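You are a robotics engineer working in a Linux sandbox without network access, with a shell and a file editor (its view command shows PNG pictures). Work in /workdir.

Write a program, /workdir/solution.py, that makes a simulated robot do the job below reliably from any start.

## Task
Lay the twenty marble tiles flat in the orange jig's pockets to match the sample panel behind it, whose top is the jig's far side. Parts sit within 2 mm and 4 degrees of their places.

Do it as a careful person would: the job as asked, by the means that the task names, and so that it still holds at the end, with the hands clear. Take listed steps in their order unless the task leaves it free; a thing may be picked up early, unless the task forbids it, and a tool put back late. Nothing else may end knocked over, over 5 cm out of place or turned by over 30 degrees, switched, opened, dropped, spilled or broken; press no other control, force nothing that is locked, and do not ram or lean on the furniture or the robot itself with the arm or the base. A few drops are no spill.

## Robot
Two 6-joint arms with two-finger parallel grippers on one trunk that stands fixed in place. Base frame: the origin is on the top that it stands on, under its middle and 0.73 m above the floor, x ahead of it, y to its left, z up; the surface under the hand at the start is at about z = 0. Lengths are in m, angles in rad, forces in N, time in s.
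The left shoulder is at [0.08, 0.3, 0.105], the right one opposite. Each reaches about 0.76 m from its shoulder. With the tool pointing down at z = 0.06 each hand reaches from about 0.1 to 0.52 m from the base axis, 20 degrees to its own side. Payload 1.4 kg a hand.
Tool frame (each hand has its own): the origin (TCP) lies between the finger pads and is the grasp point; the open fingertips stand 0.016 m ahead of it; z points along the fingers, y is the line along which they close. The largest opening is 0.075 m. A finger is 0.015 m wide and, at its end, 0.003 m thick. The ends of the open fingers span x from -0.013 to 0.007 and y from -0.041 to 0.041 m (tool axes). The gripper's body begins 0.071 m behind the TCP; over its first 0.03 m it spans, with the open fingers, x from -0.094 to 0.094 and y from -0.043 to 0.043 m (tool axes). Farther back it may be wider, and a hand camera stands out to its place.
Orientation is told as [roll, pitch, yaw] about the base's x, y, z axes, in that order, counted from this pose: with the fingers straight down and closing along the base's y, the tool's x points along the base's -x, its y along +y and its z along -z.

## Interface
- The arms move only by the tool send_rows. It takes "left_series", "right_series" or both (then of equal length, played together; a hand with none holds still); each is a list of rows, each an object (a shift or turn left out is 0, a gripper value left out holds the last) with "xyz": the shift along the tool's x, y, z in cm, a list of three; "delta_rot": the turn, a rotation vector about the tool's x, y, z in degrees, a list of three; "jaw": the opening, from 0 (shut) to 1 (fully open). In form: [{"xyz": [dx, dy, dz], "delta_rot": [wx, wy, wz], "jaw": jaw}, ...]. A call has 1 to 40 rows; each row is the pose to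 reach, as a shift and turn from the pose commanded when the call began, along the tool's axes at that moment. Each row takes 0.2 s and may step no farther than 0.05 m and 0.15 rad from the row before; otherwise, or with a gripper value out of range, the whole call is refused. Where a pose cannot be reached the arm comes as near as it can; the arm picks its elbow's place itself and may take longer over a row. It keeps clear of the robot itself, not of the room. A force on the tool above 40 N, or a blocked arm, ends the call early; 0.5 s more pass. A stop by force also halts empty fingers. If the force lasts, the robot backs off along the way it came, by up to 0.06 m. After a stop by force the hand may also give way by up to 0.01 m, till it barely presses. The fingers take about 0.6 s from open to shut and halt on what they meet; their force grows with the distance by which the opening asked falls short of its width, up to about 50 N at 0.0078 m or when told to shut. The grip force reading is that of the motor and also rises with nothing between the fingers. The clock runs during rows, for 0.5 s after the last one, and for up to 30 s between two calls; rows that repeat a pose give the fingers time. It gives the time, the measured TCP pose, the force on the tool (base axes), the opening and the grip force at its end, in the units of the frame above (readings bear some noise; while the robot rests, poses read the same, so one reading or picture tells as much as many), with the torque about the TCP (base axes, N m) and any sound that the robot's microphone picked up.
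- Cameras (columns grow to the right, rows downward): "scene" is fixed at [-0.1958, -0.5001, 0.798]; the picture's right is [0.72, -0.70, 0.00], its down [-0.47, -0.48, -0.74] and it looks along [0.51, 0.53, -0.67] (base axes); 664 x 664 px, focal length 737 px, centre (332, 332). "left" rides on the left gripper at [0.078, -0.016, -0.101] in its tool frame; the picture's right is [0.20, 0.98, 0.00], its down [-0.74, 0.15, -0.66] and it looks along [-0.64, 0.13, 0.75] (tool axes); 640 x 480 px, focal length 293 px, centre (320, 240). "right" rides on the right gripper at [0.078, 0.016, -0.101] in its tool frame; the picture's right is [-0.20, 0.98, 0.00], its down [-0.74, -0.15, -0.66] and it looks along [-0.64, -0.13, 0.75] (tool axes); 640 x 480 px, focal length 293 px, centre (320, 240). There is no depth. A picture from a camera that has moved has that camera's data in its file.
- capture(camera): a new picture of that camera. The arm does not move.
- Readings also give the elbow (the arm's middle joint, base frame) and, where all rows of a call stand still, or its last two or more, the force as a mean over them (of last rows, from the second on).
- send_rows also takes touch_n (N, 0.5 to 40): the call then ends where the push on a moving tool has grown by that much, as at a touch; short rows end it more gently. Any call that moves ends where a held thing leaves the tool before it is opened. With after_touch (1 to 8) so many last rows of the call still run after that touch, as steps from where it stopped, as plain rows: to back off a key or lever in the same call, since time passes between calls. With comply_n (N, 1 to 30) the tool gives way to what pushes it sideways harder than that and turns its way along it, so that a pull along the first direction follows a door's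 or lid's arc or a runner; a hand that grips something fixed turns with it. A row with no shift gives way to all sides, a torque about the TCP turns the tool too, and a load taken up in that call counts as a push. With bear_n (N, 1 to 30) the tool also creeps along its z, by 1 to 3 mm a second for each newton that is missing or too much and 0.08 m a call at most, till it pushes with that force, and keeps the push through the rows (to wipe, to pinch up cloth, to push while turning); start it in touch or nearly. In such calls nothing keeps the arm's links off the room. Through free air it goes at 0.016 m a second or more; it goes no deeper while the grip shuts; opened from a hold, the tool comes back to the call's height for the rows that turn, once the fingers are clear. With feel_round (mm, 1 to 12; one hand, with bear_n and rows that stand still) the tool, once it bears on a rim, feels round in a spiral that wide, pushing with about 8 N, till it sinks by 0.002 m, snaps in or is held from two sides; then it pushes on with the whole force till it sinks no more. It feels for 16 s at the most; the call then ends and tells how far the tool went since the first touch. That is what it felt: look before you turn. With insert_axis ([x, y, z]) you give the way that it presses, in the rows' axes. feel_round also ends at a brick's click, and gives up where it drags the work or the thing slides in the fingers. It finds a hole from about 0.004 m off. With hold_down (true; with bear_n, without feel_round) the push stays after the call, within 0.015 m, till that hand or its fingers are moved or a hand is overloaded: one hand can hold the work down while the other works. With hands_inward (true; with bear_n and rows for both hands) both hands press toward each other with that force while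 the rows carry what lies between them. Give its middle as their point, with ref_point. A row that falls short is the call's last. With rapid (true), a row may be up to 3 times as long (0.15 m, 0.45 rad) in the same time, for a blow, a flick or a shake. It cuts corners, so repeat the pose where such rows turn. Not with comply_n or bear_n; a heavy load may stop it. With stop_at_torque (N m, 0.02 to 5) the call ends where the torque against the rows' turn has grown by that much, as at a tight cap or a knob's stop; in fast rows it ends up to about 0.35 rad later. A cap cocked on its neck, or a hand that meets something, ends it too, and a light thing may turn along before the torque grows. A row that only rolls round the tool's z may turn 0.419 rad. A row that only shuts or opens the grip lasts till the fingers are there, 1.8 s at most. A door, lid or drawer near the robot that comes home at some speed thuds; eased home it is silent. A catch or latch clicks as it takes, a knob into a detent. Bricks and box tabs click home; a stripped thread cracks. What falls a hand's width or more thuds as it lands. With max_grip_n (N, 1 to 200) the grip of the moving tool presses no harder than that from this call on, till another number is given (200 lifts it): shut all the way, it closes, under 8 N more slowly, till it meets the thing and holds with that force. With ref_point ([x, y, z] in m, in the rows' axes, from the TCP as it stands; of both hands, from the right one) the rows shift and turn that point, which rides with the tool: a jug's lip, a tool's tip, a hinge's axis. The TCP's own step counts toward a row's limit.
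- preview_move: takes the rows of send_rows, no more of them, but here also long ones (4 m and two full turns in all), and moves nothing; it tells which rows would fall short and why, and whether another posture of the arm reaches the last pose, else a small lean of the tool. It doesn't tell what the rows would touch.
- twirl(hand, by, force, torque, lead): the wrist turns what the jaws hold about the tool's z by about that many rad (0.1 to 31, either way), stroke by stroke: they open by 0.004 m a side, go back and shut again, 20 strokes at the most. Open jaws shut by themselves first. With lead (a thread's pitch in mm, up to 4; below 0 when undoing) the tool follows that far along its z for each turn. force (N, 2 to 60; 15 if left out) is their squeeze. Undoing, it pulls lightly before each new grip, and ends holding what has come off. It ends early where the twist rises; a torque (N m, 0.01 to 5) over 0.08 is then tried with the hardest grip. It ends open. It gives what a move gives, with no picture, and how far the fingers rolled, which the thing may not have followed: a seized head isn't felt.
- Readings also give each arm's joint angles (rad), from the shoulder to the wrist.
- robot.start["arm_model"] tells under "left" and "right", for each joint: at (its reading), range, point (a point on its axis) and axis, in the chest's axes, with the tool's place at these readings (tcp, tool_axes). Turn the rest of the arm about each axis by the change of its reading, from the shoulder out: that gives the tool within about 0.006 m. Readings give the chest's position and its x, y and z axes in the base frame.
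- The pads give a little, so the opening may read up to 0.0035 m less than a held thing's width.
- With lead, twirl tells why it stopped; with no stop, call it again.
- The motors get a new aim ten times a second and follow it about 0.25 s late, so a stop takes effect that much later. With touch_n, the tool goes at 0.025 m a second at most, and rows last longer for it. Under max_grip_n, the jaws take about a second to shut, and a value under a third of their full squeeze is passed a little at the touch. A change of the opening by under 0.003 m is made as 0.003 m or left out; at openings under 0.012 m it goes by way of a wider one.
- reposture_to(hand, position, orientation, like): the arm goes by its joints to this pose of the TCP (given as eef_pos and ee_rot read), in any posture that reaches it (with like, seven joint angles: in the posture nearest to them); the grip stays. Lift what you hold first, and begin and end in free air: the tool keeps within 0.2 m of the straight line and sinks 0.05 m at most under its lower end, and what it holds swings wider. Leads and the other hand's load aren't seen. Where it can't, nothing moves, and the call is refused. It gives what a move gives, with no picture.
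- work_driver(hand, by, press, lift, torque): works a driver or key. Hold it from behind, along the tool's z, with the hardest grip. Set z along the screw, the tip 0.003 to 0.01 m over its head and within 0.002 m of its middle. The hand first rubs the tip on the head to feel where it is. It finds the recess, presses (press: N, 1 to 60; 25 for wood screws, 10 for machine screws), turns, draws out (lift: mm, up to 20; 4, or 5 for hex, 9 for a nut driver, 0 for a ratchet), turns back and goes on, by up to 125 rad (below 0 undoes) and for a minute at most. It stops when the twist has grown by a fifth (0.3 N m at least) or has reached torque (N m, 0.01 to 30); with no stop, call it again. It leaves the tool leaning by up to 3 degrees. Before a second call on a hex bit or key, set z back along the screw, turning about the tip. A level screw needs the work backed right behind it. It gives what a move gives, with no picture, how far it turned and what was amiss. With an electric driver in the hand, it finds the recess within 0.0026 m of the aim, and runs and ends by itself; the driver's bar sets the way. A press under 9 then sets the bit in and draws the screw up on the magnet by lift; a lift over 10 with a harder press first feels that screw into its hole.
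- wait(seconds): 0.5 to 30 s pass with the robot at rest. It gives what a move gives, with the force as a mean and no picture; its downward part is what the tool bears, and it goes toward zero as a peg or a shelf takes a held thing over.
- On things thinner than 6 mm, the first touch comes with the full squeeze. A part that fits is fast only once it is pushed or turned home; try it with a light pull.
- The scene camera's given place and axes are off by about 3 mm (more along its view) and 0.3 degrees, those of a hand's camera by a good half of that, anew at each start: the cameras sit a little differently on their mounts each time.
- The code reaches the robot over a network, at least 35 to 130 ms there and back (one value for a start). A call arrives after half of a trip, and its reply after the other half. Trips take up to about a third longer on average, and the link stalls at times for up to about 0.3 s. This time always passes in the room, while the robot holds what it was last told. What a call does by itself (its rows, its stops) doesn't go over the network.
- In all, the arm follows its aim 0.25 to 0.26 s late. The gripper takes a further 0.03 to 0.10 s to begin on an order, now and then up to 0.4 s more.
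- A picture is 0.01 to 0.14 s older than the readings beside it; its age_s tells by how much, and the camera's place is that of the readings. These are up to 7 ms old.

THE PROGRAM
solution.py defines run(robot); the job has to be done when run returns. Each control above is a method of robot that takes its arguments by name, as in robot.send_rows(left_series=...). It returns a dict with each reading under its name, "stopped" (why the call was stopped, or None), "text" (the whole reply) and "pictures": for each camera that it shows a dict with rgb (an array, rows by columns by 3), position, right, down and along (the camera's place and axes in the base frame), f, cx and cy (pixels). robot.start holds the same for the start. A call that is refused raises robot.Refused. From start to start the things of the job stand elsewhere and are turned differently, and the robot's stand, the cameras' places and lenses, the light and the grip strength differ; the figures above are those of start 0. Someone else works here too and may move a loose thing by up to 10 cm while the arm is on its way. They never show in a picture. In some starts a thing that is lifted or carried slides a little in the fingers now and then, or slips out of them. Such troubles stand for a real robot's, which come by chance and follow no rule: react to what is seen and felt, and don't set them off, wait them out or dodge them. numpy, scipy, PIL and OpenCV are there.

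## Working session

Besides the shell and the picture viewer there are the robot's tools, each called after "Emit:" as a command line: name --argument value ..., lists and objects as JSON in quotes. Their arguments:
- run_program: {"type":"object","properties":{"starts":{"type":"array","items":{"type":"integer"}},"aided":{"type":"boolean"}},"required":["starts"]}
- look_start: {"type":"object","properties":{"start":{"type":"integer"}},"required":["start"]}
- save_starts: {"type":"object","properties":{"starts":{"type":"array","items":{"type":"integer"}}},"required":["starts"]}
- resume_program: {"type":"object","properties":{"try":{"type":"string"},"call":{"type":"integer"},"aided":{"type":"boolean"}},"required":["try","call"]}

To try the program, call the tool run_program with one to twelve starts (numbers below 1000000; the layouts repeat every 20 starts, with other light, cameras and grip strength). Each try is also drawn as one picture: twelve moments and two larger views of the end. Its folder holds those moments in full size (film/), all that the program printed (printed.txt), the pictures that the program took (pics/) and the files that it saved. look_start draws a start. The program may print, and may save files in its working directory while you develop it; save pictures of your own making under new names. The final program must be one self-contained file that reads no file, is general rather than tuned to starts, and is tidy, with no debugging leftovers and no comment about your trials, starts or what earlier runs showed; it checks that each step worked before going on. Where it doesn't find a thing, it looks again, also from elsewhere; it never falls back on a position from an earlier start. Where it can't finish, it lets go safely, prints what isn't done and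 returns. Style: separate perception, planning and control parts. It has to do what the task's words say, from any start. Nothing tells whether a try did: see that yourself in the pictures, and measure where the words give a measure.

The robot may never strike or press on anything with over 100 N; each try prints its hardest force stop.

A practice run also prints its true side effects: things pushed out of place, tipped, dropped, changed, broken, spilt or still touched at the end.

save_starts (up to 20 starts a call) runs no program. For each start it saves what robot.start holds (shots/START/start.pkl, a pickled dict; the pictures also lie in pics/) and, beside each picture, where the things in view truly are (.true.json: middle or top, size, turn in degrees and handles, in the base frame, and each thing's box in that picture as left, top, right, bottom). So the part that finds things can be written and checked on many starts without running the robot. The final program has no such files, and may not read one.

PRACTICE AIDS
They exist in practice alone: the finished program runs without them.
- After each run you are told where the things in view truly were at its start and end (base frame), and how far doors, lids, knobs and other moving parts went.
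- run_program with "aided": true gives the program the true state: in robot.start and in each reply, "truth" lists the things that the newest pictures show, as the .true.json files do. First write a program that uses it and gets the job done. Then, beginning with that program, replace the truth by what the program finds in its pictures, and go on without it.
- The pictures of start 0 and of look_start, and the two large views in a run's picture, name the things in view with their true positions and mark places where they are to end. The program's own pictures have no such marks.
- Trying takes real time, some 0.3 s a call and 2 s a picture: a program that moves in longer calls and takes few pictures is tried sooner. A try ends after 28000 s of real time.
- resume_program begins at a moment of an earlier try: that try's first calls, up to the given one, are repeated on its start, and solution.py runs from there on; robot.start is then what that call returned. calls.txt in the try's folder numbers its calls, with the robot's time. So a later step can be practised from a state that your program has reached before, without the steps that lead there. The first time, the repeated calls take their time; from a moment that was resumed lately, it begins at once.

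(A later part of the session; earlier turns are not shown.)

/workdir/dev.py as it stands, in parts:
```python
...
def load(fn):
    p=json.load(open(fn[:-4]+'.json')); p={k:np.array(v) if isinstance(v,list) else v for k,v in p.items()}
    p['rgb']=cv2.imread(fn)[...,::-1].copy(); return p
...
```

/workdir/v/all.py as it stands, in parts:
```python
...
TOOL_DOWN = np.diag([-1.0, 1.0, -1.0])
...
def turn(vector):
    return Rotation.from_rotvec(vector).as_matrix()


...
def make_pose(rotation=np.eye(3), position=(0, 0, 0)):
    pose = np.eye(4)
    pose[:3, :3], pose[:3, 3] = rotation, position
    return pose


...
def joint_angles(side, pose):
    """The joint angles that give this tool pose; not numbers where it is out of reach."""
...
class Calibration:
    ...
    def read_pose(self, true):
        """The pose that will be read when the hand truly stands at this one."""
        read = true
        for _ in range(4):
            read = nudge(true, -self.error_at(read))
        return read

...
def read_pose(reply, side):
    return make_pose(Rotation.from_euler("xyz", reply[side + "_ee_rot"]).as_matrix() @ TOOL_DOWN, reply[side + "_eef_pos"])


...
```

Emit:
run_program --starts '[17]' --aided true

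```text
start 17: the program ran to its end; ended at 155 s after 168 calls; force stops 0; side effects: none; picture: runs/008_start17/film.png
truly, at the start (base frame, m): white marble tile middle [0.214, -0.097, 0.008], turned -64.0 degrees; white marble tile middle [0.357, -0.275, 0.008], turned -98.0 degrees; green marble tile middle [0.289, 0.292, 0.008], turned -89.0 degrees; green marble tile middle [0.306, -0.316, 0.008], turned -90.0 degrees; red marble square middle [0.303, 0.361, 0.008], turned -20.0 degrees; white marble tile middle [0.158, 0.116, 0.008], turned -164.0 degrees; yellow marble square middle [0.589, -0.186, 0.008], turned 89.0 degrees; green marble tile middle [0.236, 0.187, 0.008], turned 69.0 degrees; white marble tile middle [0.093, -0.153, 0.008], turned -117.0 degrees; green marble tile middle [0.138, 0.203, 0.008], turned -107.0 degrees; green marble tile middle [0.345, 0.208, 0.008], turned -90.0 degrees; green marble tile middle [0.367, -0.189, 0.008], turned -83.0 degrees; white marble tile middle [0.276, -0.16, 0.008], turned -89.0 degrees; white marble tile middle [0.473, -0.3, 0.008], turned -91.0 degrees; yellow marble square middle [0.506, -0.003, 0.008], turned 18.0 degrees; green marble tile middle [0.299, 0.153, 0.008], turned -85.0 degrees
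truly, at the end (base frame, m): white marble tile middle [0.214, -0.097, 0.008], turned -64.0 degrees; white marble tile middle [0.357, -0.275, 0.008], turned -98.0 degrees; green marble tile middle [0.289, 0.292, 0.008], turned -89.0 degrees; green marble tile middle [0.306, -0.316, 0.008], turned -90.0 degrees; red marble square middle [0.303, 0.361, 0.008], turned -20.0 degrees; white marble tile middle [0.288, 0.014, 0.016], turned 180.0 degrees; yellow marble square middle [0.589, -0.186, 0.008], turned 89.0 degrees; green marble tile middle [0.332, 0.03, 0.016], turned 90.0 degrees; white marble tile middle [0.093, -0.153, 0.008], turned -117.0 degrees; green marble tile middle [0.273, 0.06, 0.016], turned -90.0 degrees; green marble tile middle [0.319, 0.075, 0.016], turned 180.0 degrees; green marble tile middle [0.367, -0.189, 0.008], turned -83.0 degrees; white marble tile middle [0.276, -0.16, 0.008], turned -89.0 degrees; white marble tile middle [0.473, -0.3, 0.008], turned -91.0 degrees; yellow marble square middle [0.506, -0.003, 0.008], turned 18.0 degrees; green marble tile middle [0.363, 0.06, 0.016], turned -89.0 degrees

      [ 0.81  1.22 -0.72 -0.35 -0.03  2.14] [-0.3, 0.2, 1.0]
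      [ 1.06  1.27  3.4   0.67 -1.95  1.53] [2.4, -1.3, -0.1]
      [ 1.66  0.66  2.77 -1.17 -7.03  3.6 ] [-2.3, 0.8, 0.1]
      [-0.66  0.48 -0.   -0.45 -0.02 -1.52] [-1.4, 0.2, -0.1]
  settle 4 [-0.66  0.48 -0.   -0.45 -0.02 -1.52] 
 look#147 innov [ 0.17  0.21  0.24 -0.97  0.64 -0.3 ] ribs 67 1.00 tiles [0.97, 0.89] bad []
  settle 0 [-0.66  0.05 -0.43  1.04  0.15 -9.03] 
  closed 0.0267 16.2 [ 0.42  0.1   1.48  0.87 -1.8   0.12]
 look#149 innov [ 0.15  0.1  -0.38  0.28  1.32 -0.06] ribs 67 1.00 tiles [0.97] bad [] held 62 0.69 moved [ 0.79  0.13  0.98  1.03 17.9   1.27]
 look#151 innov [ 0.13 -0.7  -0.41 -0.82  1.43 -0.5 ] ribs 65 1.00 tiles [0.99, 0.98] bad [] held 61 0.70 moved [ 0.47  0.09  1.62 -0.04  6.95  1.49]
  lifted 0.0267 [ 1.13  0.09 17.04]
  go err [ 0.86 -0.84  1.12 -3.38 -3.69  3.22] 
 look#153 innov [-0.32  0.17  0.2  -0.88 -3.55 -1.26] ribs 175 1.00 tiles [1.0, 0.99, 0.98, 0.76] bad [] held 61 0.93 moved [ 0.26  0.31  1.99  0.09 -1.66  2.76]
      [-0.19 -0.5   0.53 -1.39  2.37  0.14] [-2.9, 1.5, -1.0]
  settle 1 [-0.19 -0.5   0.53 -1.39  2.37  0.14] 
      [-0.1  -0.11  1.2  -2.39 -2.68 -1.64] [-1.4, 1.7, -1.1]
      [-0.36  0.86  0.37  2.36 -0.69  3.72] [2.1, -1.0, -0.7]
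      [ 1.05 -0.15  2.52 -1.65 -5.63  2.82] [0.8, -0.2, -1.0]
      [ 1.56 -0.13  2.24 -2.39 -7.67 -2.84] [-0.4, 0.2, -1.2]
      [-1.06  0.51 -2.18  0.39  4.27  1.02] [-2.9, 2.0, -1.5]
      [-0.75  0.74 -0.39  2.41  4.25 -0.65] [1.0, -1.5, -1.2]
      [0.17 0.09 0.55 0.34 1.29 0.83] [0.8, -0.2, 0.7]
  settle 7 [0.17 0.09 0.55 0.34 1.29 0.83] 
 look#164 innov [ 0.15  0.45 -0.03  0.3  -2.32  1.29] ribs 157 1.00 tiles [0.98, 1.0, 0.98, 0.96, 0.86] bad [] held 58 0.93 moved [ 0.51  0.28  1.58 -0.87  3.65  6.15]
  settle 0 [ 0.15 -0.23 -0.02 -0.5  -1.84  3.53] 
  opened 0.0316 [-0.44  0.44  1.19  2.44  1.86  0.7 ]
 look#166 innov [ 0.16 -0.09 -0.33 -0.17 -0.   -0.08] ribs 157 1.00 tiles [0.93, 0.98, 0.96, 0.92, 0.95] bad []
  LAID [  0.37  -0.05  -0.66 -11.13  -2.3 ] 0.9523809523809523
 look#168 innov [ 0.12 -0.13 -0.15 -0.1  -0.15  0.89] ribs 162 1.00 tiles [0.96, 1.0, 0.82, 0.78] bad []
  LAID [ 0.47 -0.11 -0.88 -0.78 -7.59] 0.7761194029850746 t 154.8
  truth [([0.288, 0.014, 0.016], 180.0, 0, [0.008, 0.023]), ([0.332, 0.03, 0.016], 90.0, 0, [0.008, 0.023]), ([0.273, 0.06, 0.016], -90.0, 0, [0.008, 0.023]), ([0.319, 0.075, 0.016], 180.0, 0, [0.008, 0.023]), ([0.363, 0.06, 0.016], -89.0, 0, [0.008, 0.023])]
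```

```bash
cd /workdir && cat runs/008_start17/printed.txt | cut -c1-240
```

```text
[[ 1.    0.    0.    0.36]
 [-0.    1.   -0.   -0.  ]
 [-0.    0.    1.    0.  ]
 [ 0.    0.    0.    1.  ]]
  go err [ 0.57  0.07  0.3   4.55  2.08 -3.19] 
True 0.9924242424242424 264 [  0.69  -9.08  -4.83 -13.33 -42.46  -9.13]
  go err [-2.05 -0.33 -0.97 -4.61  3.63 -3.96] 
True 0.9915611814345991 237 [-1.42 -0.68  0.32  5.   -7.53  1.89]
===== (0.306, 0.15) 3 0 5 0
  go err [ 0.55  2.74  3.17  0.93 -5.22  6.65] 
 look#6 innov [-0.45 -0.21 -0.35 -3.81 -5.27  0.14] ribs 62 0.97 tiles [0.77, 0.89, 0.94, 0.92] bad [0.49]
      [ 0.66 -1.57  0.35  4.34 -2.    0.92] [0.5, -0.8, 0.1]
      [ 0.96 -1.36  1.09 -3.61 -2.56  4.64] [-1.7, 1.2, -0.7]
      [-0.5   1.19  0.37 -3.67 -0.68  6.62] [-1.2, 1.8, -0.1]
  settle 3 [-0.5   1.19  0.37 -3.67 -0.68  6.62] 
 look#11 innov [-1.31  1.09  1.14 -0.18  7.27 -1.01] ribs 36 0.75 tiles [1.0, 0.82, 0.82, 0.93] bad [0.26]
      [ 0.16  0.97  1.25 -0.02 -2.96 -1.81] [0.1, -0.3, -0.2]
      [ 0.33  0.28  0.85 -0.28 -2.86  0.54] [0.5, -0.6, -0.2]
      [ 0.37  0.28  0.85 -0.25 -2.87  0.1 ] [0.5, -0.9, 0.9]
      [ 0.39  0.11 -0.29  1.57  1.27 -0.94] [1.6, -0.9, -0.2]
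  settle 4 [ 0.39  0.11 -0.29  1.57  1.27 -0.94] 
 look#16 innov [ 0.1  -0.14 -0.52 -1.81 -1.93  4.04] ribs 34 1.00 tiles [1.0, 0.86, 0.93, 0.91] bad [0.44]
  closed 0.0265 18.0 [-0.47  0.01 -0.07 -4.24 -2.02 -1.78]
 look#18 innov [-0.12 -0.03 -0.07 -0.44 -2.72  0.45] ribs 24 0.96 tiles [1.0, 0.83, 0.93] bad [0.41] held 60 0.83 moved [ 0.58 -0.02 -0.51  0.31 18.09  0.21]
 look#20 innov [ 0.48 -0.03 -0.06 -1.29 -0.85  1.03] ribs 35 1.00 tiles [1.0, 0.78, 0.92, 0.94] bad [] held 59 0.86 moved [ -0.13   0.05   0.88   3.29 -11.02  -2.24]
  lifted 0.0265 [ 0.06  0.05 19.  ]
  go err [ 1.73  0.7  -2.5   4.48  3.53 -6.28] 
 look#22 innov [ 0.08 -0.16  0.1   2.96  1.13 -1.96] ribs 214 1.00 tiles [0.95] bad [] held 59 0.80 moved [ -0.23   0.1    1.     1.79 -10.09  -1.93]
      [-1.27 -0.91 -0.71  2.78 -2.98  0.28] [0.8, -0.4, -1.5]
      [-0.76 -0.8   1.02 -1.95 -3.05 -1.91] [-2.8, 2.0, -1.9]
  settle 2 [-0.76 -0.8   1.02 -1.95 -3.05 -1.91] 
      [ 0.42 -1.29  2.4  -0.15 -3.02  3.22] [0.3, 0.4, -0.8]
      [ 1.14 -0.37  1.4  -0.12 -3.04  5.22] [0.4, 0.8, -1.0]
      [ 0.59 -0.04  0.4   0.09 -1.12 -0.05] [-0.4, 0.9, -1.4]
      [ 0.59  0.02  0.4   0.12 -1.14 -0.52] [-0.4, 0.7, -0.7]
      [-1.34 -0.07 -1.86 -1.77  7.84 -2.56] [1.4, -0.5, -0.5]
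      [-1.02  0.64 -1.23 -1.65  5.77 -3.87] [-0.4, 0.7, -0.7]
      [ 0.01 -0.18  0.91 -2.1  -1.09  2.23] [-2.9, 2.4, -0.8]
  settle 7 [ 0.01 -0.18  0.91 -2.1  -1.09  2.23] 
 look#34 innov [ 0.14 -0.65  0.18  1.33 -2.9  -0.21] ribs 220 1.00 tiles [0.92] bad [] held 60 0.90 moved [ 0.47  0.13 -0.28  0.48 17.21  0.46]
      [ 1.04  1.35  2.59 -5.71 -2.01  0.88] [0.2, 0.0, -0.4]
      [ 0.61  0.79  0.14  4.09 -3.01  1.31] [0.2, -0.3, -0.9]
      [ 0.32  0.31  0.12  2.22 -0.03 -0.37] [0.0, 0.2, -0.2]
  settle 3 [ 0.32  0.31  0.12  2.22 -0.03 -0.37] 
 look#38 innov [ 0.06  0.44 -0.08  0.18  2.34 -0.63] ribs 224 0.99 tiles [0.94] bad [] held 60 0.90 moved [ 0.51  0.13 -0.35  0.65 19.46 -0.22]
  settle 0 [ 0.02 -0.31  0.06 -1.84 -2.49  1.6 ] 
  opened 0.0325 [-0.15 -0.05  0.32 -1.6  -0.94  1.25]
 look#40 innov [ 0.04 -0.03  0.05  0.24  0.52  0.07] ribs 232 0.97 tiles [0.98, 0.89] bad []
  LAID [ 0.21 -0.99 -1.71 -8.23 16.59] 0.8918918918918919
 look#42 innov [ 0.05 -0.01  0.11  0.48  0.32  1.08] ribs 251 0.96 tiles [0.97, 0.82] bad []
  LAID [  0.51  -1.29  -2.65 -16.71   0.9 ] 0.8181818181818182 t 40.2
  truth [([0.363, 0.06, 0.016], -89.0, 0, [0.008, 0.023])]
===== (0.352, 0.205) 10 1 5 0
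  go err [ 0.43  1.27 -2.02  7.31 -0.95  6.13] 
 look#44 innov [-0.1   2.02  0.21 -6.89 -1.85  1.07] ribs 74 0.96 tiles [1.0, 0.88, 0.94, 0.93, 0.9, 1.0] bad []
      [-0.03  0.71  0.1  -1.58 -5.13  1.54] [0.2, 0.8, 0.3]
  settle 1 [-0.03  0.71  0.1  -1.58 -5.13  1.54] 
 look#47 innov [ 0.09 -0.23  0.13 -2.43  0.11 -0.59] ribs 44 0.98 tiles [0.93, 0.83, 0.98, 0.97] bad []
  settle 0 [ 0.03  0.96 -0.51  0.03 -5.34  1.2 ] 
  closed 0.0566 17.9 [-0.11 -0.19 -0.43  6.06 -2.22  0.44]
 look#49 innov [-0.04 -0.35  0.22 -0.06  0.61 -1.41] ribs 51 1.00 tiles [0.89, 0.97] bad [] held 94 0.91 moved [-0.04 -0.04 -0.39  3.32 53.9  -1.66]
 look#51 innov [ 0.34 -0.21 -0.19  1.51 -2.54  0.16] ribs 83 0.96 tiles [0.97, 0.92, 1.0] bad [] held 93 0.94 moved [-0.35 -0.06  0.04  2.82 45.89 -1.77]
  lifted 0.0566 [-0.48 -0.06 18.54]
  go err [ 1.53 -1.43 -3.1   3.02  6.99 -6.35] 
 look#53 innov [-0.26  0.03 -0.11  2.61 -0.31  2.1 ] ribs 150 0.97 tiles [0.96] bad [] held 92 0.82 moved [-0.46 -0.04  0.41  1.85 10.08 -2.24]
  settle 0 [ 0.56  0.8   0.22  3.03 -7.81  0.64] 
      [ 0.46 -0.26  1.73  0.32  2.12 -0.57] [-0.4, -0.7, -0.3]
      [ 0.41 -0.18  1.24  0.14  0.18  1.36] [-0.2, 0.7, -0.9]
      [-0.18  0.57  0.25  0.22  0.12 -0.05] [-1.4, 0.1, -0.3]
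      [ 0.18  0.06  0.18 -1.75 -0.87 -0.38] [0.0, 0.2, -0.2]
  settle 4 [ 0.18  0.06  0.18 -1.75 -0.87 -0.38] 
 look#60 innov [-0.26 -0.6  -0.05 -0.78 -0.26 -1.82] ribs 138 0.98 tiles [0.85] bad [] held 93 0.87 moved [-0.19 -0.01  0.12  3.36 12.54 -4.56]
  settle 0 [-0.17  0.2  -0.19 -5.19  0.01  0.94] 
  opened 0.0615 [-1.    0.23  0.04  0.33  5.05  0.63]
 look#62 innov [ 0.3   0.14 -0.11  0.4  -0.23  0.45] ribs 143 0.99 tiles [0.89, 0.86] bad []
  LAID [-0.    1.12  1.83 37.16 -2.72] 0.8607594936708861
 look#64 innov [ 0.05  0.06 -0.21 -0.91 -1.19  0.96] ribs 168 0.99 tiles [1.0, 0.97] bad [0.27]
  LAID [ 0.62 -0.02  0.26 36.    2.69] 0.9710144927536232 t 63.9
  truth [([0.319, 0.075, 0.016], 180.0, 0, [0.008, 0.023]), ([0.363, 0.06, 0.016], -89.0, 0, [0.008, 0.023])]
===== (0.243, 0.183) 11 1 4 0
  go err [-1.71  1.34  0.01  2.27  3.32  6.06] 
 look#66 innov [ 0.09 -0.5  -0.08  1.21 -4.83  0.89] ribs 57 1.00 tiles [1.0, 0.96, 0.95, 0.98] bad []
      [-0.29  0.1   0.29 -0.72 -0.03 -5.29] [0.4, 0.4, 0.7]
  settle 1 [-0.29  0.1   0.29 -0.72 -0.03 -5.29] 
 look#69 innov [0.25 0.65 0.33 0.21 0.22 1.88] ribs 23 1.00 tiles [0.97, 0.94, 0.98, 1.0] bad []
  settle 0 [-0.44 -0.73 -0.34 -1.61 -1.47 -7.67] 
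  closed 0.0566 16.0 [-0.37  0.15 -1.28 -0.49 -1.1  -0.98]
 look#71 innov [-0.02 -0.19 -0.21 -0.42 -0.31 -0.04] ribs 49 1.00 tiles [0.98, 0.98, 1.0] bad [] held 92 0.98 moved [-0.74  0.06 -0.48 -0.94 -6.15  3.06]
 look#73 innov [ 0.14 -0.16 -0.15 -0.07 -1.47 -0.22] ribs 81 0.99 tiles [1.0, 0.95, 1.0, 0.97] bad [] held 92 0.93 moved [ -0.82  -0.01  -0.37  -1.49 -10.79   2.46]
  lifted 0.0566 [-0.7  -0.01 18.97]
  go err [-2.6  -0.43 -3.22  1.43  8.01 -2.82] 
 look#75 innov [-0.05  0.18  0.24  1.51 -0.18 -3.44] ribs 293 0.98 tiles [0.89, 0.95] bad [] held 93 0.94 moved [-0.45  0.17 -1.06 -1.64 46.62  1.58]
      [ 0.99  0.35  0.39 -2.11 -2.61 -1.47] [2.7, -2.2, -0.8]
      [-0.12  0.2   0.57  1.73 -2.61 -1.34] [1.0, -0.3, -0.2]
  settle 2 [-0.12  0.2   0.57  1.73 -2.61 -1.34] 
      [-0.75  0.7  -1.29  2.84 10.26  3.03] [-0.5, 0.2, -1.0]
      [-0.22 -0.04 -1.48 -0.38  2.36  4.34] [1.4, -2.0, -1.0]
      [ 0.22 -0.33  0.32 -0.29  2.33  3.54] [-0.1, -0.8, -0.6]
  settle 3 [ 0.22 -0.33  0.32 -0.29  2.33  3.54] 
 look#83 innov [ 0.15  0.04 -0.08  0.67 -0.14  1.01] ribs 306 0.98 tiles [0.79, 1.0, 0.97] bad [] held 93 0.91 moved [-0.59  0.04 -0.66 -1.57 -8.37  2.49]
  settle 0 [-0.12 -0.36  0.34 -1.42 57.58  3.53] 
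  opened 0.0616 [-0.95 -0.31 -1.77 -1.92  5.18  4.04]
 look#85 innov [ 0.02  0.2   0.13 -0.09 -0.4   0.49] ribs 315 0.97 tiles [0.93, 1.0, 0.95, 0.97] bad []
  LAID [-0.71 -0.01  0.06 28.22 -7.92] 0.975
 look#87 innov [ 0.19  0.12 -0.45 -0.22  0.46  0.36] ribs 288 0.97 tiles [0.97, 1.0, 0.95, 0.99] bad []
  LAID [-1.45 -0.24  1.26 50.71  6.63] 0.9861111111111112 t 85.8
  truth [([0.332, 0.03, 0.016], 90.0, 0, [0.008, 0.023]), ([0.319, 0.075, 0.016], 180.0, 0, [0.008, 0.023]), ([0.363, 0.06, 0.016], -89.0, 0, [0.008, 0.023])]
===== (0.165, 0.113) 12 0 3 0
  go err [-2.12  1.47 -2.28  9.18  8.44  3.76] 
 look#89 innov [ 1.07 -0.22 -0.41  3.84 -1.73 -0.79] ribs 109 0.96 tiles [1.0, 0.85, 0.83] bad []
      [-0.15  0.16  0.83 -2.79 -3.81  0.6 ] [0.0, 0.8, 0.0]
      [ 1.08 -0.9   1.57 -4.04 -6.3   0.05] [0.6, -0.2, -0.1]
      [ 0.38 -0.13  0.76  3.46 -0.04  1.41] [0.1, 0.1, 0.2]
      [ 0.46 -0.3   0.67  1.67 -0.63 -0.39] [0.4, -0.2, 0.2]
  settle 4 [ 0.46 -0.3   0.67  1.67 -0.63 -0.39] 
 look#95 innov [ 0.36 -0.03 -0.15  2.63 -1.66  0.43] ribs 52 0.94 tiles [0.97, 0.98, 0.88] bad []
  settle 0 [ 0.21 -0.31  0.47  0.29  0.53  5.34] 
  closed 0.0263 16.9 [ 0.47 -0.7   0.43  0.14 -0.29 -1.39]
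 look#97 innov [-0.05  0.05  0.08  1.03 -0.91  0.49] ribs 64 0.94 tiles [0.98, 0.96] bad [] held 61 1.00 moved [ 0.59 -0.31  0.43 -0.3   5.12 -4.78]
 look#99 innov [-0.44 -0.43 -0.13 -1.38  1.66 -1.85] ribs 126 0.98 tiles [0.8, 1.0, 1.0] bad [] held 61 0.95 moved [ 0.64 -0.39  0.44 -1.27  7.01 -2.95]
  lifted 0.0263 [ 0.53 -0.39 19.97]
  go err [-1.41 -0.17  0.11  0.35  3.06 -6.21] 
 look#101 innov [-0.05  0.14  0.39 -2.48  0.53  0.16] ribs 199 0.96 tiles [0.93, 1.0, 0.97] bad [] held 60 0.85 moved [ 0.86 -0.47 -0.06 -0.89 13.34 -4.18]
      [-0.32  0.12  0.18  0.26  1.17 -2.99] [0.4, -0.1, 0.0]
  settle 1 [-0.32  0.12  0.18  0.26  1.17 -2.99] 
      [ 0.45 -0.68  0.96 -7.96 -3.69  0.91] [-1.0, -0.1, 0.4]
      [ 0.78  0.32  0.75 -2.11 -5.71  2.74] [0.0, -0.5, 0.5]
      [-0.44 -0.02  1.29 -3.98  1.27  1.51] [-0.1, 0.2, -0.7]
      [ 0.17  0.6   1.2  -0.88 -1.81 -1.75] [0.1, -0.6, -0.2]
      [ 0.73  0.26  1.68  1.17 -0.83 -1.95] [0.8, -0.2, -1.2]
      [ 0.33 -0.3   1.58  0.09 -0.78 -1.77] [-0.1, -0.2, -1.2]
      [ 0.46 -0.34 -1.34  2.93  1.24  3.03] [-1.1, 0.7, -1.5]
      [-0.48  0.26 -3.52  0.91  1.24  2.56] [-0.5, 0.6, -0.7]
  settle 7 [-0.48  0.26 -3.52  0.91  1.24  2.56] 
 look#113 innov [ 0.17  0.18 -0.31  0.89 -0.26 -0.31] ribs 206 0.96 tiles [1.0, 1.0] bad [] held 60 1.00 moved [ 0.84 -0.46  0.02 -0.53  9.48 -4.61]
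      [-0.06 -0.31  0.04  0.51  7.33  2.76] [1.1, 0.3, 0.5]
  settle 1 [-0.06 -0.31  0.04  0.51  7.33  2.76] 
 look#115 innov [-0.11  0.32 -0.05  0.43  0.25  0.23] ribs 194 0.96 tiles [0.97, 1.0] bad [] held 60 0.98 moved [ 0.86 -0.47 -0.01 -0.45  9.97 -4.75]
  settle 0 [-0.04 -0.25 -0.43  1.16  5.95  2.91] 
  opened 0.0322 [-0.15  0.39 -0.49  0.97 -0.63  1.31]
 look#117 innov [-0.02 -0.05 -0.03 -0.41  0.42  0.09] ribs 194 0.98 tiles [1.0, 1.0, 1.0, 1.0] bad []
  LAID [ -2.88  -0.13   2.33  -9.11 -58.25] 1.0
 look#119 innov [ 0.27 -0.1   0.19 -0.16  1.03  0.48] ribs 192 0.98 tiles [0.94, 1.0, 0.98, 0.99] bad []
  LAID [ -3.29  -0.15   3.48  -6.72 -80.06] 0.9859154929577465 t 112.2
  truth [([0.288, 0.015, 0.016], -179.0, 0, [0.008, 0.023]), ([0.332, 0.03, 0.016], 90.0, 0, [0.008, 0.023]), ([0.319, 0.075, 0.016], 180.0, 0, [0.008, 0.023]), ([0.363, 0.06, 0.016], -89.0, 0, [0.008, 0.023])]
===== (0.145, 0.2) 13 1 6 1.2
  go err [ 2.71  0.77 -1.47  4.48  3.91 -6.8 ] 
 look#121 innov [ 0.37 -0.21  0.64  1.03 -0.87  0.46] ribs 3 1.00 tiles [0.97] bad []
      [-0.84 -0.34  0.39  1.17  1.42  0.42] [0.5, -0.1, 0.2]
  settle 1 [-0.84 -0.34  0.39  1.17  1.42  0.42] 
 look#124 innov [ 0.24  0.41 -0.1  -0.25  1.76 -0.04] ribs 0 0.00 tiles [0.97] bad []
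  settle 0 [-1.27 -1.13  0.02  0.01 -0.69 -1.  ] 
  closed 0.0566 16.4 [-0.98  0.11 -1.28 -0.48  7.95 -7.33]
 look#126 innov [0. 0. 0. 0. 0. 0.] ribs 0 0.00 tiles [] bad [] held 91 1.00 moved [ -1.27   0.01  -0.45  -0.17 -11.41   1.11]
 look#128 innov [ 0.23  0.05  0.15 -1.16 -0.68  0.91] ribs 16 1.00 tiles [] bad [] held 92 0.72 moved [ -1.35   0.01  -0.29  -0.71 -16.98   0.13]
  lifted 0.0566 [-0.49  0.01 16.69]
  go err [ 0.87  0.31 -2.73  2.99  8.21  6.87] 
 look#130 innov [ 0.21  0.04 -0.31  0.67 -0.09 -1.57] ribs 165 0.98 tiles [0.93, 0.94, 1.0, 0.75] bad [] held 91 0.96 moved [-0.77 -0.15 -1.36  0.38 42.3   0.08]
      [ 0.66  0.75  0.08  6.56  0.66 -1.62] [1.9, -1.4, -0.6]
  settle 1 [ 0.66  0.75  0.08  6.56  0.66 -1.62] 
      [-0.47 -0.09 -0.26  0.51  4.7  -0.15] [0.1, 0.0, -0.2]
  settle 1 [-0.47 -0.09 -0.26  0.51  4.7  -0.15] 
 look#135 innov [-0.22  0.28  0.29 -1.16  2.43 -0.29] ribs 159 0.87 tiles [1.0, 0.95, 1.0, 0.56] bad [] held 92 0.96 moved [ -1.1   -0.34  -0.59  -1.08 -10.44  -0.51]
  settle 0 [-0.41 -0.17  0.12  1.47 54.75  0.32] 
  opened 0.0616 [-1.17  1.25 -1.29  8.11  8.6   0.69]
 look#137 innov [ 0.49  0.29 -0.12  0.29 -0.35 -1.09] ribs 134 0.99 tiles [0.95, 0.89, 1.0, 0.64, 0.93] bad []
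  LAID [ 0.16  0.32  0.11 11.15 33.57] 0.9315068493150684
 look#139 innov [ 0.34  0.72 -0.15 -0.52 -0.22  1.57] ribs 152 0.99 tiles [0.93, 0.97, 1.0, 0.94, 0.99] bad []
  LAID [-0.52  0.46  0.83  5.55 -5.26] 0.9863013698630136 t 130.2
  truth [([0.288, 0.014, 0.016], 180.0, 0, [0.008, 0.023]), ([0.332, 0.03, 0.016], 90.0, 0, [0.008, 0.023]), ([0.273, 0.06, 0.016], -90.0, 0, [0.008, 0.023]), ([0.319, 0.075, 0.016], 180.0, 0, [0.008, 0.023]), ([0.363, 0.06, 0.016], -89.0, 
===== (0.456, 0.165) 0 0 8 0
  go err [-0.13 -0.67 -2.11 11.66  0.98 -1.46] 
 look#141 innov [-0.75 -0.28  0.56 -2.01  0.98 -0.74] ribs 70 1.00 tiles [0.99, 0.87, 1.0] bad []
      [ 0.81  1.22 -0.72 -0.35 -0.03  2.14] [-0.3, 0.2, 1.0]
      [ 1.06  1.27  3.4   0.67 -1.95  1.53] [2.4, -1.3, -0.1]
      [ 1.66  0.66  2.77 -1.17 -7.03  3.6 ] [-2.3, 0.8, 0.1]
      [-0.66  0.48 -0.   -0.45 -0.02 -1.52] [-1.4, 0.2, -0.1]
  settle 4 [-0.66  0.48 -0.   -0.45 -0.02 -1.52] 
 look#147 innov [ 0.17  0.21  0.24 -0.97  0.64 -0.3 ] ribs 67 1.00 tiles [0.97, 0.89] bad []
  settle 0 [-0.66  0.05 -0.43  1.04  0.15 -9.03] 
  closed 0.0267 16.2 [ 0.42  0.1   1.48  0.87 -1.8   0.12]
 look#149 innov [ 0.15  0.1  -0.38  0.28  1.32 -0.06] ribs 67 1.00 tiles [0.97] bad [] held 62 0.69 moved [ 0.79  0.13  0.98  1.03 17.9   1.27]
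 look#151 innov [ 0.13 -0.7  -0.41 -0.82  1.43 -0.5 ] ribs 65 1.00 tiles [0.99, 0.98] bad [] held 61 0.70 moved [ 0.47  0.09  1.62 -0.04  6.95  1.49]
  lifted 0.0267 [ 1.13  0.09 17.04]
  go err [ 0.86 -0.84  1.12 -3.38 -3.69  3.22] 
 look#153 innov [-0.32  0.17  0.2  -0.88 -3.55 -1.26] ribs 175 1.00 tiles [1.0, 0.99, 0.98, 0.76] bad [] held 61 0.93 moved [ 0.26  0.31  1.99  0.09 -1.66  2.76]
      [-0.19 -0.5   0.53 -1.39  2.37  0.14] [-2.9, 1.5, -1.0]
  settle 1 [-0.19 -0.5   0.53 -1.39  2.37  0.14] 
      [-0.1  -0.11  1.2  -2.39 -2.68 -1.64] [-1.4, 1.7, -1.1]
      [-0.36  0.86  0.37  2.36 -0.69  3.72] [2.1, -1.0, -0.7]
      [ 1.05 -0.15  2.52 -1.65 -5.63  2.82] [0.8, -0.2, -1.0]
      [ 1.56 -0.13  2.24 -2.39 -7.67 -2.84] [-0.4, 0.2, -1.2]
      [-1.06  0.51 -2.18  0.39  4.27  1.02] [-2.9, 2.0, -1.5]
      [-0.75  0.74 -0.39  2.41  4.25 -0.65] [1.0, -1.5, -1.2]
      [0.17 0.09 0.55 0.34 1.29 0.83] [0.8, -0.2, 0.7]
  settle 7 [0.17 0.09 0.55 0.34 1.29 0.83] 
 look#164 innov [ 0.15  0.45 -0.03  0.3  -2.32  1.29] ribs 157 1.00 tiles [0.98, 1.0, 0.98, 0.96, 0.86] bad [] held 58 0.93 moved [ 0.51  0.28  1.58 -0.87  3.65  6.15]
  settle 0 [ 0.15 -0.23 -0.02 -0.5  -1.84  3.53] 
  opened 0.0316 [-0.44  0.44  1.19  2.44  1.86  0.7 ]
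 look#166 innov [ 0.16 -0.09 -0.33 -0.17 -0.   -0.08] ribs 157 1.00 tiles [0.93, 0.98, 0.96, 0.92, 0.95] bad []
  LAID [  0.37  -0.05  -0.66 -11.13  -2.3 ] 0.9523809523809523
 look#168 innov [ 0.12 -0.13 -0.15 -0.1  -0.15  0.89] ribs 162 1.00 tiles [0.96, 1.0, 0.82, 0.78] bad []
  LAID [ 0.47 -0.11 -0.88 -0.78 -7.59] 0.7761194029850746 t 154.8
  truth [([0.288, 0.014, 0.016], 180.0, 0, [0.008, 0.023]), ([0.332, 0.03, 0.016], 90.0, 0, [0.008, 0.023]), ([0.273, 0.06, 0.016], -90.0, 0, [0.008, 0.023]), ([0.319, 0.075, 0.016], 180.0, 0, [0.008, 0.023]), ([0.363, 0.06, 0.016], -89.0, 
```

View /workdir/runs/008_start17/film.png

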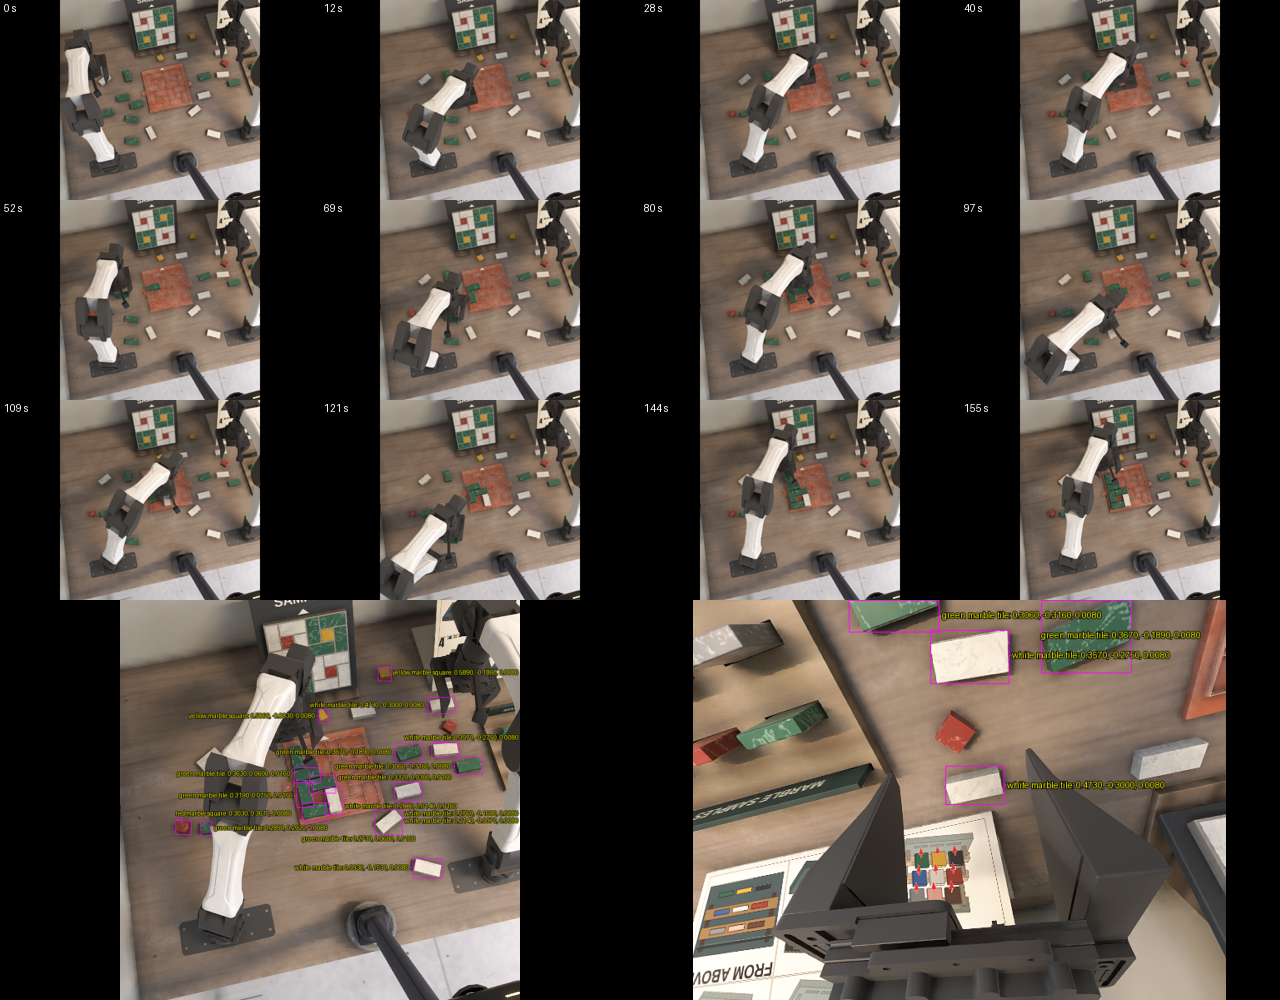

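```bash
cd /workdir && cat > t12.py <<'E'
from dev import *
D=pickle.load(open(sys.argv[1]+'/log.pkl','rb')); S='left'
cmd=make_pose(TOOL_DOWN,[.4,.3,.12]); print(read_pose(D['start'],S))
rows=[];qp=np.array(D['start'][S+'_joint angles']);qcp=joint_angles(S,cmd)
for n,kw,r in D['log']:
    if n!='send_rows': continue
    l=kw[S+'_series'][-1]; cmd=cmd@make_pose(turn(np.radians(l['delta_rot'])),np.array(l['xyz'])/100)
    q=joint_angles(S,read_pose(r,S)); qc=joint_angles(S,cmd)
    rows.append(np.r_[qc-qcp,q-qp,qc-q,len(kw[S+'_series'])]); qp=q;qcp=qc
R=np.array(rows)*1000
np.set_printoptions(precision=1,suppress=True,linewidth=220,formatter={'float':lambda x:'%7.1f'%x})
for r in R[:62]: print(r[:6],r[6:12],r[12:18],int(r[18]/1000))
E
python t12.py runs/008_start17
```

```text
[[-1.   -0.   -0.03  0.39]
 [ 0.    1.   -0.    0.3 ]
 [ 0.03 -0.   -1.    0.11]
 [ 0.    0.    0.    1.  ]]Traceback (most recent call last):
  File "/workdir/t12.py", line 9, in <module>
    rows.append(np.r_[qc-qcp,q-qp,qc-q,len(kw[S+'_series'])]); qp=q;qcp=qc
                             ~^~~
ValueError: operands could not be broadcast together with shapes (6,) (7,) 
```

```bash
cd /workdir && sed -i "s/qp=np.array(D\['start'\]\[S+'_joint angles'\])/qp=joint_angles(S,read_pose(D['start'],S))/" t12.py && python t12.py runs/008_start17
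```

```text
[[-1.   -0.   -0.03  0.39]
 [ 0.    1.   -0.    0.3 ]
 [ 0.03 -0.   -1.    0.11]
 [ 0.    0.    0.    1.  ]]
[ -749.1   -22.4   137.6  -136.7    25.4   246.6] [ -748.5   -25.4   124.5  -136.7     2.3   249.5] [    6.0    -6.8    -4.2    -5.8    27.3    -9.5] 11
[  -12.0    28.2    43.0   -27.4   -13.8  -979.3] [  -11.3    33.8    29.3   -17.3    -8.5  -978.5] [    5.3   -12.4     9.5   -15.8    22.0   -10.4] 11
[  140.5  -253.0   402.7  -150.4   -19.7  -132.1] [  129.1  -244.6   405.4  -155.4   -18.5  -127.7] [   16.7   -20.9     6.9   -10.9    20.8   -14.8] 5
[    6.3    24.7    49.0   -70.4     1.7   -11.0] [    9.6    14.4    48.4   -64.1     1.7    -7.5] [   13.4   -10.6     7.4   -17.2    20.9   -18.3] 2
[   -8.9    20.9    20.2   -36.7     2.7    -2.1] [   -3.4    14.4    28.8   -40.0    -2.3    -7.6] [    8.0    -4.1    -1.3   -13.9    25.9   -12.8] 3
[   -5.1     4.7    -6.4     2.6     3.9     4.9] [   -5.6     5.2    -1.9     1.9     6.0     0.9] [    8.5    -4.6    -5.8   -13.3    23.7    -8.8] 1
[   -0.5     0.5    -5.0     1.1    -1.1     4.1] [   -4.5     7.0   -12.0     3.5     1.2     2.5] [   12.5   -11.1     1.3   -15.7    21.4    -7.2] 1
[   -0.4    -9.4    15.0   -14.1    -0.5    10.8] [   -2.1    -3.2    11.8   -14.7     0.3    15.1] [   14.2   -17.3     4.4   -15.1    20.6   -11.4] 1
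[    5.5    -4.7     1.5     1.2     1.2    -2.7] [    5.3    -2.8     1.9     1.0     0.2    -3.3] [   14.3   -19.1     4.0   -14.9    21.7   -10.8] 1
[   -1.7    -2.4     0.1     0.4     1.3    -0.1] [   -0.4    -0.1     0.1    -0.0    -0.0     0.4] [   13.0   -21.4     4.0   -14.5    23.0   -11.4] 1
[   -1.3    -2.3    -0.0     0.4     1.3    -0.4] [   -2.1    -5.8     2.1    -0.6     1.1     1.1] [   13.8   -17.9     1.9   -13.4    23.2   -12.9] 1
[    0.0     0.0     0.0     0.0     0.0     0.0] [    1.3    -5.3     5.1    -4.0    -0.2    -2.4] [   12.5   -12.6    -3.3    -9.4    23.4   -10.5] 1
[   -4.0   -49.0  -106.7   155.3    -0.1     3.0] [   -1.0   -44.5  -102.2   155.3    -0.8    -1.0] [    9.5   -17.0    -7.7    -9.3    24.1    -6.6] 6
[  -95.4   425.4  -610.0   189.8     9.0    14.4] [  -95.5   417.7  -605.2   185.2     7.5    20.8] [    9.6    -9.4   -12.6    -4.7    25.6   -12.9] 6
[    9.9     7.5    41.9   -46.4    -4.0    -8.4] [    4.5     4.6    40.5   -49.9    -2.2    -4.6] [   15.0    -6.5   -11.2    -1.2    23.8   -16.7] 2
[    4.4     5.5    -3.4     5.7    -0.0    -4.0] [    9.8     6.8    -8.5    10.0    -4.1    -9.8] [    9.7    -7.7    -6.1    -5.5    27.9   -10.9] 1
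[   -8.2    -1.1     4.9    -3.8     3.5     4.4] [   -6.3     3.5     2.1    -2.4     3.5     4.5] [    7.8   -12.4    -3.3    -6.9    27.8   -11.0] 1
[   -2.5     0.7    34.5   -38.7     0.6     0.5] [    0.1     6.3    20.9   -28.6    -1.5    -0.2] [    5.2   -18.0    10.3   -17.1    29.9   -10.3] 3
[   -3.0    -4.4    19.7   -17.5     2.2     1.1] [   -1.0    -5.9    31.6   -25.6     0.2    -4.0] [    3.3   -16.5    -1.6    -9.0    31.9    -5.1] 1
[   -1.9     0.9    -9.1     6.4     1.6     4.5] [   -2.9    -0.6    -3.0     3.6    -0.0     0.9] [    4.2   -15.1    -7.7    -6.2    33.5    -1.6] 1
[    2.0     1.4    -6.9     3.6     1.5     3.7] [    1.9     0.9    -5.6     3.1     1.1     5.1] [    4.4   -14.6    -9.0    -5.7    33.9    -3.0] 1
[    0.3     0.7    -2.4     1.1     0.7    -0.4] [   -0.5     0.2    -0.4     0.1    -0.0     0.5] [    5.2   -14.2   -11.0    -4.8    34.6    -4.0] 1
[    0.8     0.5    -2.1     1.0     0.7    -0.9] [    1.2    -1.3    -6.7     2.6     7.4     2.0] [    4.8   -12.5    -6.3    -6.4    27.8    -6.8] 1
[   -0.2     1.5     3.3    -1.1    -5.2    -2.4] [   -3.3     3.2    -2.7     1.0    -1.4     2.3] [    7.9   -14.2    -0.4    -8.4    24.0   -11.5] 1
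[    4.3    -1.0     5.2    -1.8    -4.2    -4.2] [    5.2     0.8     7.4    -2.9    -4.3    -7.3] [    7.0   -16.0    -2.5    -7.3    24.2    -8.5] 1
[   10.8   -20.6    31.1   -29.9   -27.1    -3.7] [    5.1   -11.3    26.7   -28.2   -22.0    -1.0] [   12.8   -25.3     1.9    -9.0    19.1   -11.2] 1
[    4.2    -6.5     1.3     1.0    -2.5    -3.5] [    5.1    -8.4     2.2     0.6    -8.0    -5.4] [   11.9   -23.3     1.0    -8.6    24.5    -9.3] 1
[   -2.8     0.4    -0.4     0.5     4.2     0.8] [   -1.5    -1.2     2.2    -2.0     3.4     1.7] [   10.6   -21.7    -1.6    -6.2    25.3   -10.2] 1
[    0.0     0.0     0.0     0.0     0.0     0.0] [   -0.2    -0.8    -0.3     0.4     0.7    -0.8] [   10.8   -20.9    -1.2    -6.6    24.6    -9.4] 1
[   -4.1   -14.7   -96.2   111.1     0.3     1.6] [    0.1   -16.7   -89.2   107.2     1.5    -0.0] [    6.6   -18.9    -8.3    -2.7    23.4    -7.8] 4
[  471.2  -263.5   442.5  -175.0     2.7  1102.1] [  467.2  -266.9   444.6  -168.2    13.3  1098.5] [   10.6   -15.5   -10.5    -9.6    12.8    -4.2] 16
[  -13.1    32.7    56.8   -85.3    13.7     9.8] [   -6.1    22.8    59.4   -86.9    10.1    11.1] [    3.6    -5.5   -13.1    -7.9    16.5    -5.5] 3
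[   -6.7    19.7    16.2   -26.7     3.5    -0.8] [   -9.3    25.2    10.0   -20.8     3.4     0.2] [    6.3   -11.0    -6.9   -13.8    16.6    -6.5] 3
[    0.0     0.0     0.0     0.0     0.0     0.0] [   -4.2    -0.7     0.6     0.0     7.1     4.2] [   10.4   -10.3    -7.4   -13.8     9.5   -10.7] 1
[   -0.1   -43.4  -105.6   148.8    -0.6     0.7] [    1.0   -30.3  -102.4   141.9    -0.4    -0.1] [    9.3   -23.4   -10.7    -6.9     9.3    -9.8] 6
[ -495.9    64.0   -98.2     0.8   -25.7 -1068.2] [ -494.5    47.6  -102.2     3.2   -40.7 -1064.8] [    8.0    -7.0    -6.7    -9.3    24.3   -13.3] 16
[  -10.3    47.4    -7.0    -9.5    18.4     1.9] [   -9.1    52.4   -14.5    -3.4    12.5    -0.8] [    6.8   -12.0     0.9   -15.5    30.2   -10.6] 2
[   -0.5     5.1    32.9   -41.5     7.7     1.0] [   -2.3     3.6    26.8   -40.4     6.9     1.5] [    8.6   -10.5     7.0   -16.5    31.1   -11.1] 3
[    4.0     3.1    11.8    -8.4     0.8     0.4] [    0.0     1.0    22.1   -18.2     2.1     2.0] [   12.5    -8.4    -3.3    -6.8    29.8   -12.8] 1
[    2.7     1.4    -7.9     7.8    -1.1    -1.0] [    4.2     1.1    -3.6     4.0    -1.3    -2.2] [   11.1    -8.1    -7.6    -3.0    30.0   -11.5] 1
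[   -1.2     0.6    -4.9     4.5     0.1     0.7] [   -1.5     2.7    -8.1     5.3    -0.1     1.5] [   11.4   -10.2    -4.5    -3.8    30.1   -12.4] 1
[    0.4    -1.6     1.5     0.3     0.1    -0.6] [   -0.3    -0.2     0.3     2.0     0.7     0.3] [   12.1   -11.5    -3.3    -5.5    29.5   -13.3] 1
[    0.0     0.0     0.0     0.0     0.0     0.0] [    1.3     0.8    -1.4     4.2    -0.6    -1.3] [   10.8   -12.3    -1.9    -9.7    30.1   -12.0] 1
[   -4.5   -23.2   -87.3   110.6     0.2     2.1] [   -0.2   -17.1   -94.4   117.2     1.5    -0.7] [    6.5   -18.4     5.2   -16.3    28.8    -9.2] 4
[  274.3  -426.5   586.5  -168.7    -2.4   949.0] [  264.6  -424.6   582.3  -165.1     8.0   951.4] [   16.2   -20.3     9.3   -19.9    18.4   -11.6] 13
[    6.4    29.6    65.9   -88.4    -4.3    -9.4] [   10.4    13.9    77.5   -91.3    -7.5   -12.4] [   12.1    -4.6    -2.3   -17.0    21.7    -8.6] 2
[  -10.0    26.0     9.8   -28.3     5.1     4.8] [  -10.0    27.4     9.8   -29.4     5.4     9.9] [   12.1    -6.0    -2.2   -15.9    21.4   -13.7] 2
[    0.0     0.0     0.0     0.0     0.0     0.0] [   -0.7    -0.2     4.6    -4.3     0.1    -1.3] [   12.8    -5.8    -6.8   -11.6    21.3   -12.4] 1
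[   -2.5   -55.1  -112.1   166.9     0.2     3.3] [    1.0   -49.7  -110.4   166.0    -1.0     0.9] [    9.3   -11.2    -8.5   -10.7    22.5   -10.0] 6
[ -179.5   624.6  -833.4   209.3    -1.4   540.4] [ -172.4   624.4  -842.8   207.7    -1.9   534.8] [    2.2   -11.0     0.9    -9.1    23.0    -4.5] 9
[  -16.7   -43.0   122.9  -116.9    32.2    16.3] [  -22.4   -29.9   116.0  -110.5    32.7    19.1] [    7.8   -24.1     7.7   -15.5    22.6    -7.3] 2
[    7.5   -12.8     4.9    -5.5    -1.2    -1.2] [    5.5   -11.1     4.2    -2.9    -0.8     2.5] [    9.7   -25.8     8.4   -18.1    22.2   -11.0] 1
[    1.6    -1.3     0.5    -2.0    -0.1    -2.9] [    3.3     0.5    -0.0    -3.1    -3.0    -3.3] [    8.1   -27.6     8.9   -16.9    25.2   -10.5] 1
[   -5.0     4.6    30.4   -35.8     3.3    -0.8] [   -2.7     0.3    29.9   -33.4     4.0     0.8] [    5.8   -23.3     9.3   -19.4    24.5   -12.1] 3
[   -2.6     5.4     6.7    -9.7    -0.7    -1.1] [   -5.1    -1.8    11.4   -17.1     3.7    -1.9] [    8.3   -16.1     4.5   -11.9    20.1   -11.4] 1
[    6.1     5.6    -3.9     6.0    -3.7     0.9] [    5.8     5.1    -7.8    10.8    -2.9    -2.8] [    8.6   -15.6     8.4   -16.7    19.3    -7.7] 1
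[   -1.4     1.5     2.6    -2.8    -1.2     2.9] [   -1.8    -0.9     8.7    -7.8    -0.0     0.8] [    9.0   -13.1     2.3   -11.7    18.1    -5.6] 1
[    0.0     0.0     0.0     0.0     0.0     0.0] [    0.9     1.5     3.8    -2.0    -4.0     4.0] [    8.0   -14.6    -1.5    -9.7    22.1    -9.7] 1
[   -3.3   -16.7   -93.6   110.4     0.4     1.3] [   -1.8    -9.9   -91.7   108.7     0.6    -0.2] [    6.5   -21.4    -3.3    -8.0    21.9    -8.2] 4
[ -148.9  -688.4   908.0  -178.0   -17.7   417.6] [ -153.2  -695.4   889.1  -168.9   -22.6   416.5] [   10.9   -14.4    15.5   -17.0    26.7    -7.0] 9
[    1.7    32.5    74.5   -94.6    -2.8     5.4] [   -9.1    21.0    75.0   -84.7    -1.9    15.7] [   21.8    -3.0    15.1   -27.0    25.8   -17.3] 3
[   12.0    22.9    21.7   -45.3    -2.3    -8.6] [   11.7    28.7    20.7   -45.3    -3.2    -9.0] [   22.0    -8.8    16.1   -27.0    26.7   -16.9] 3
```

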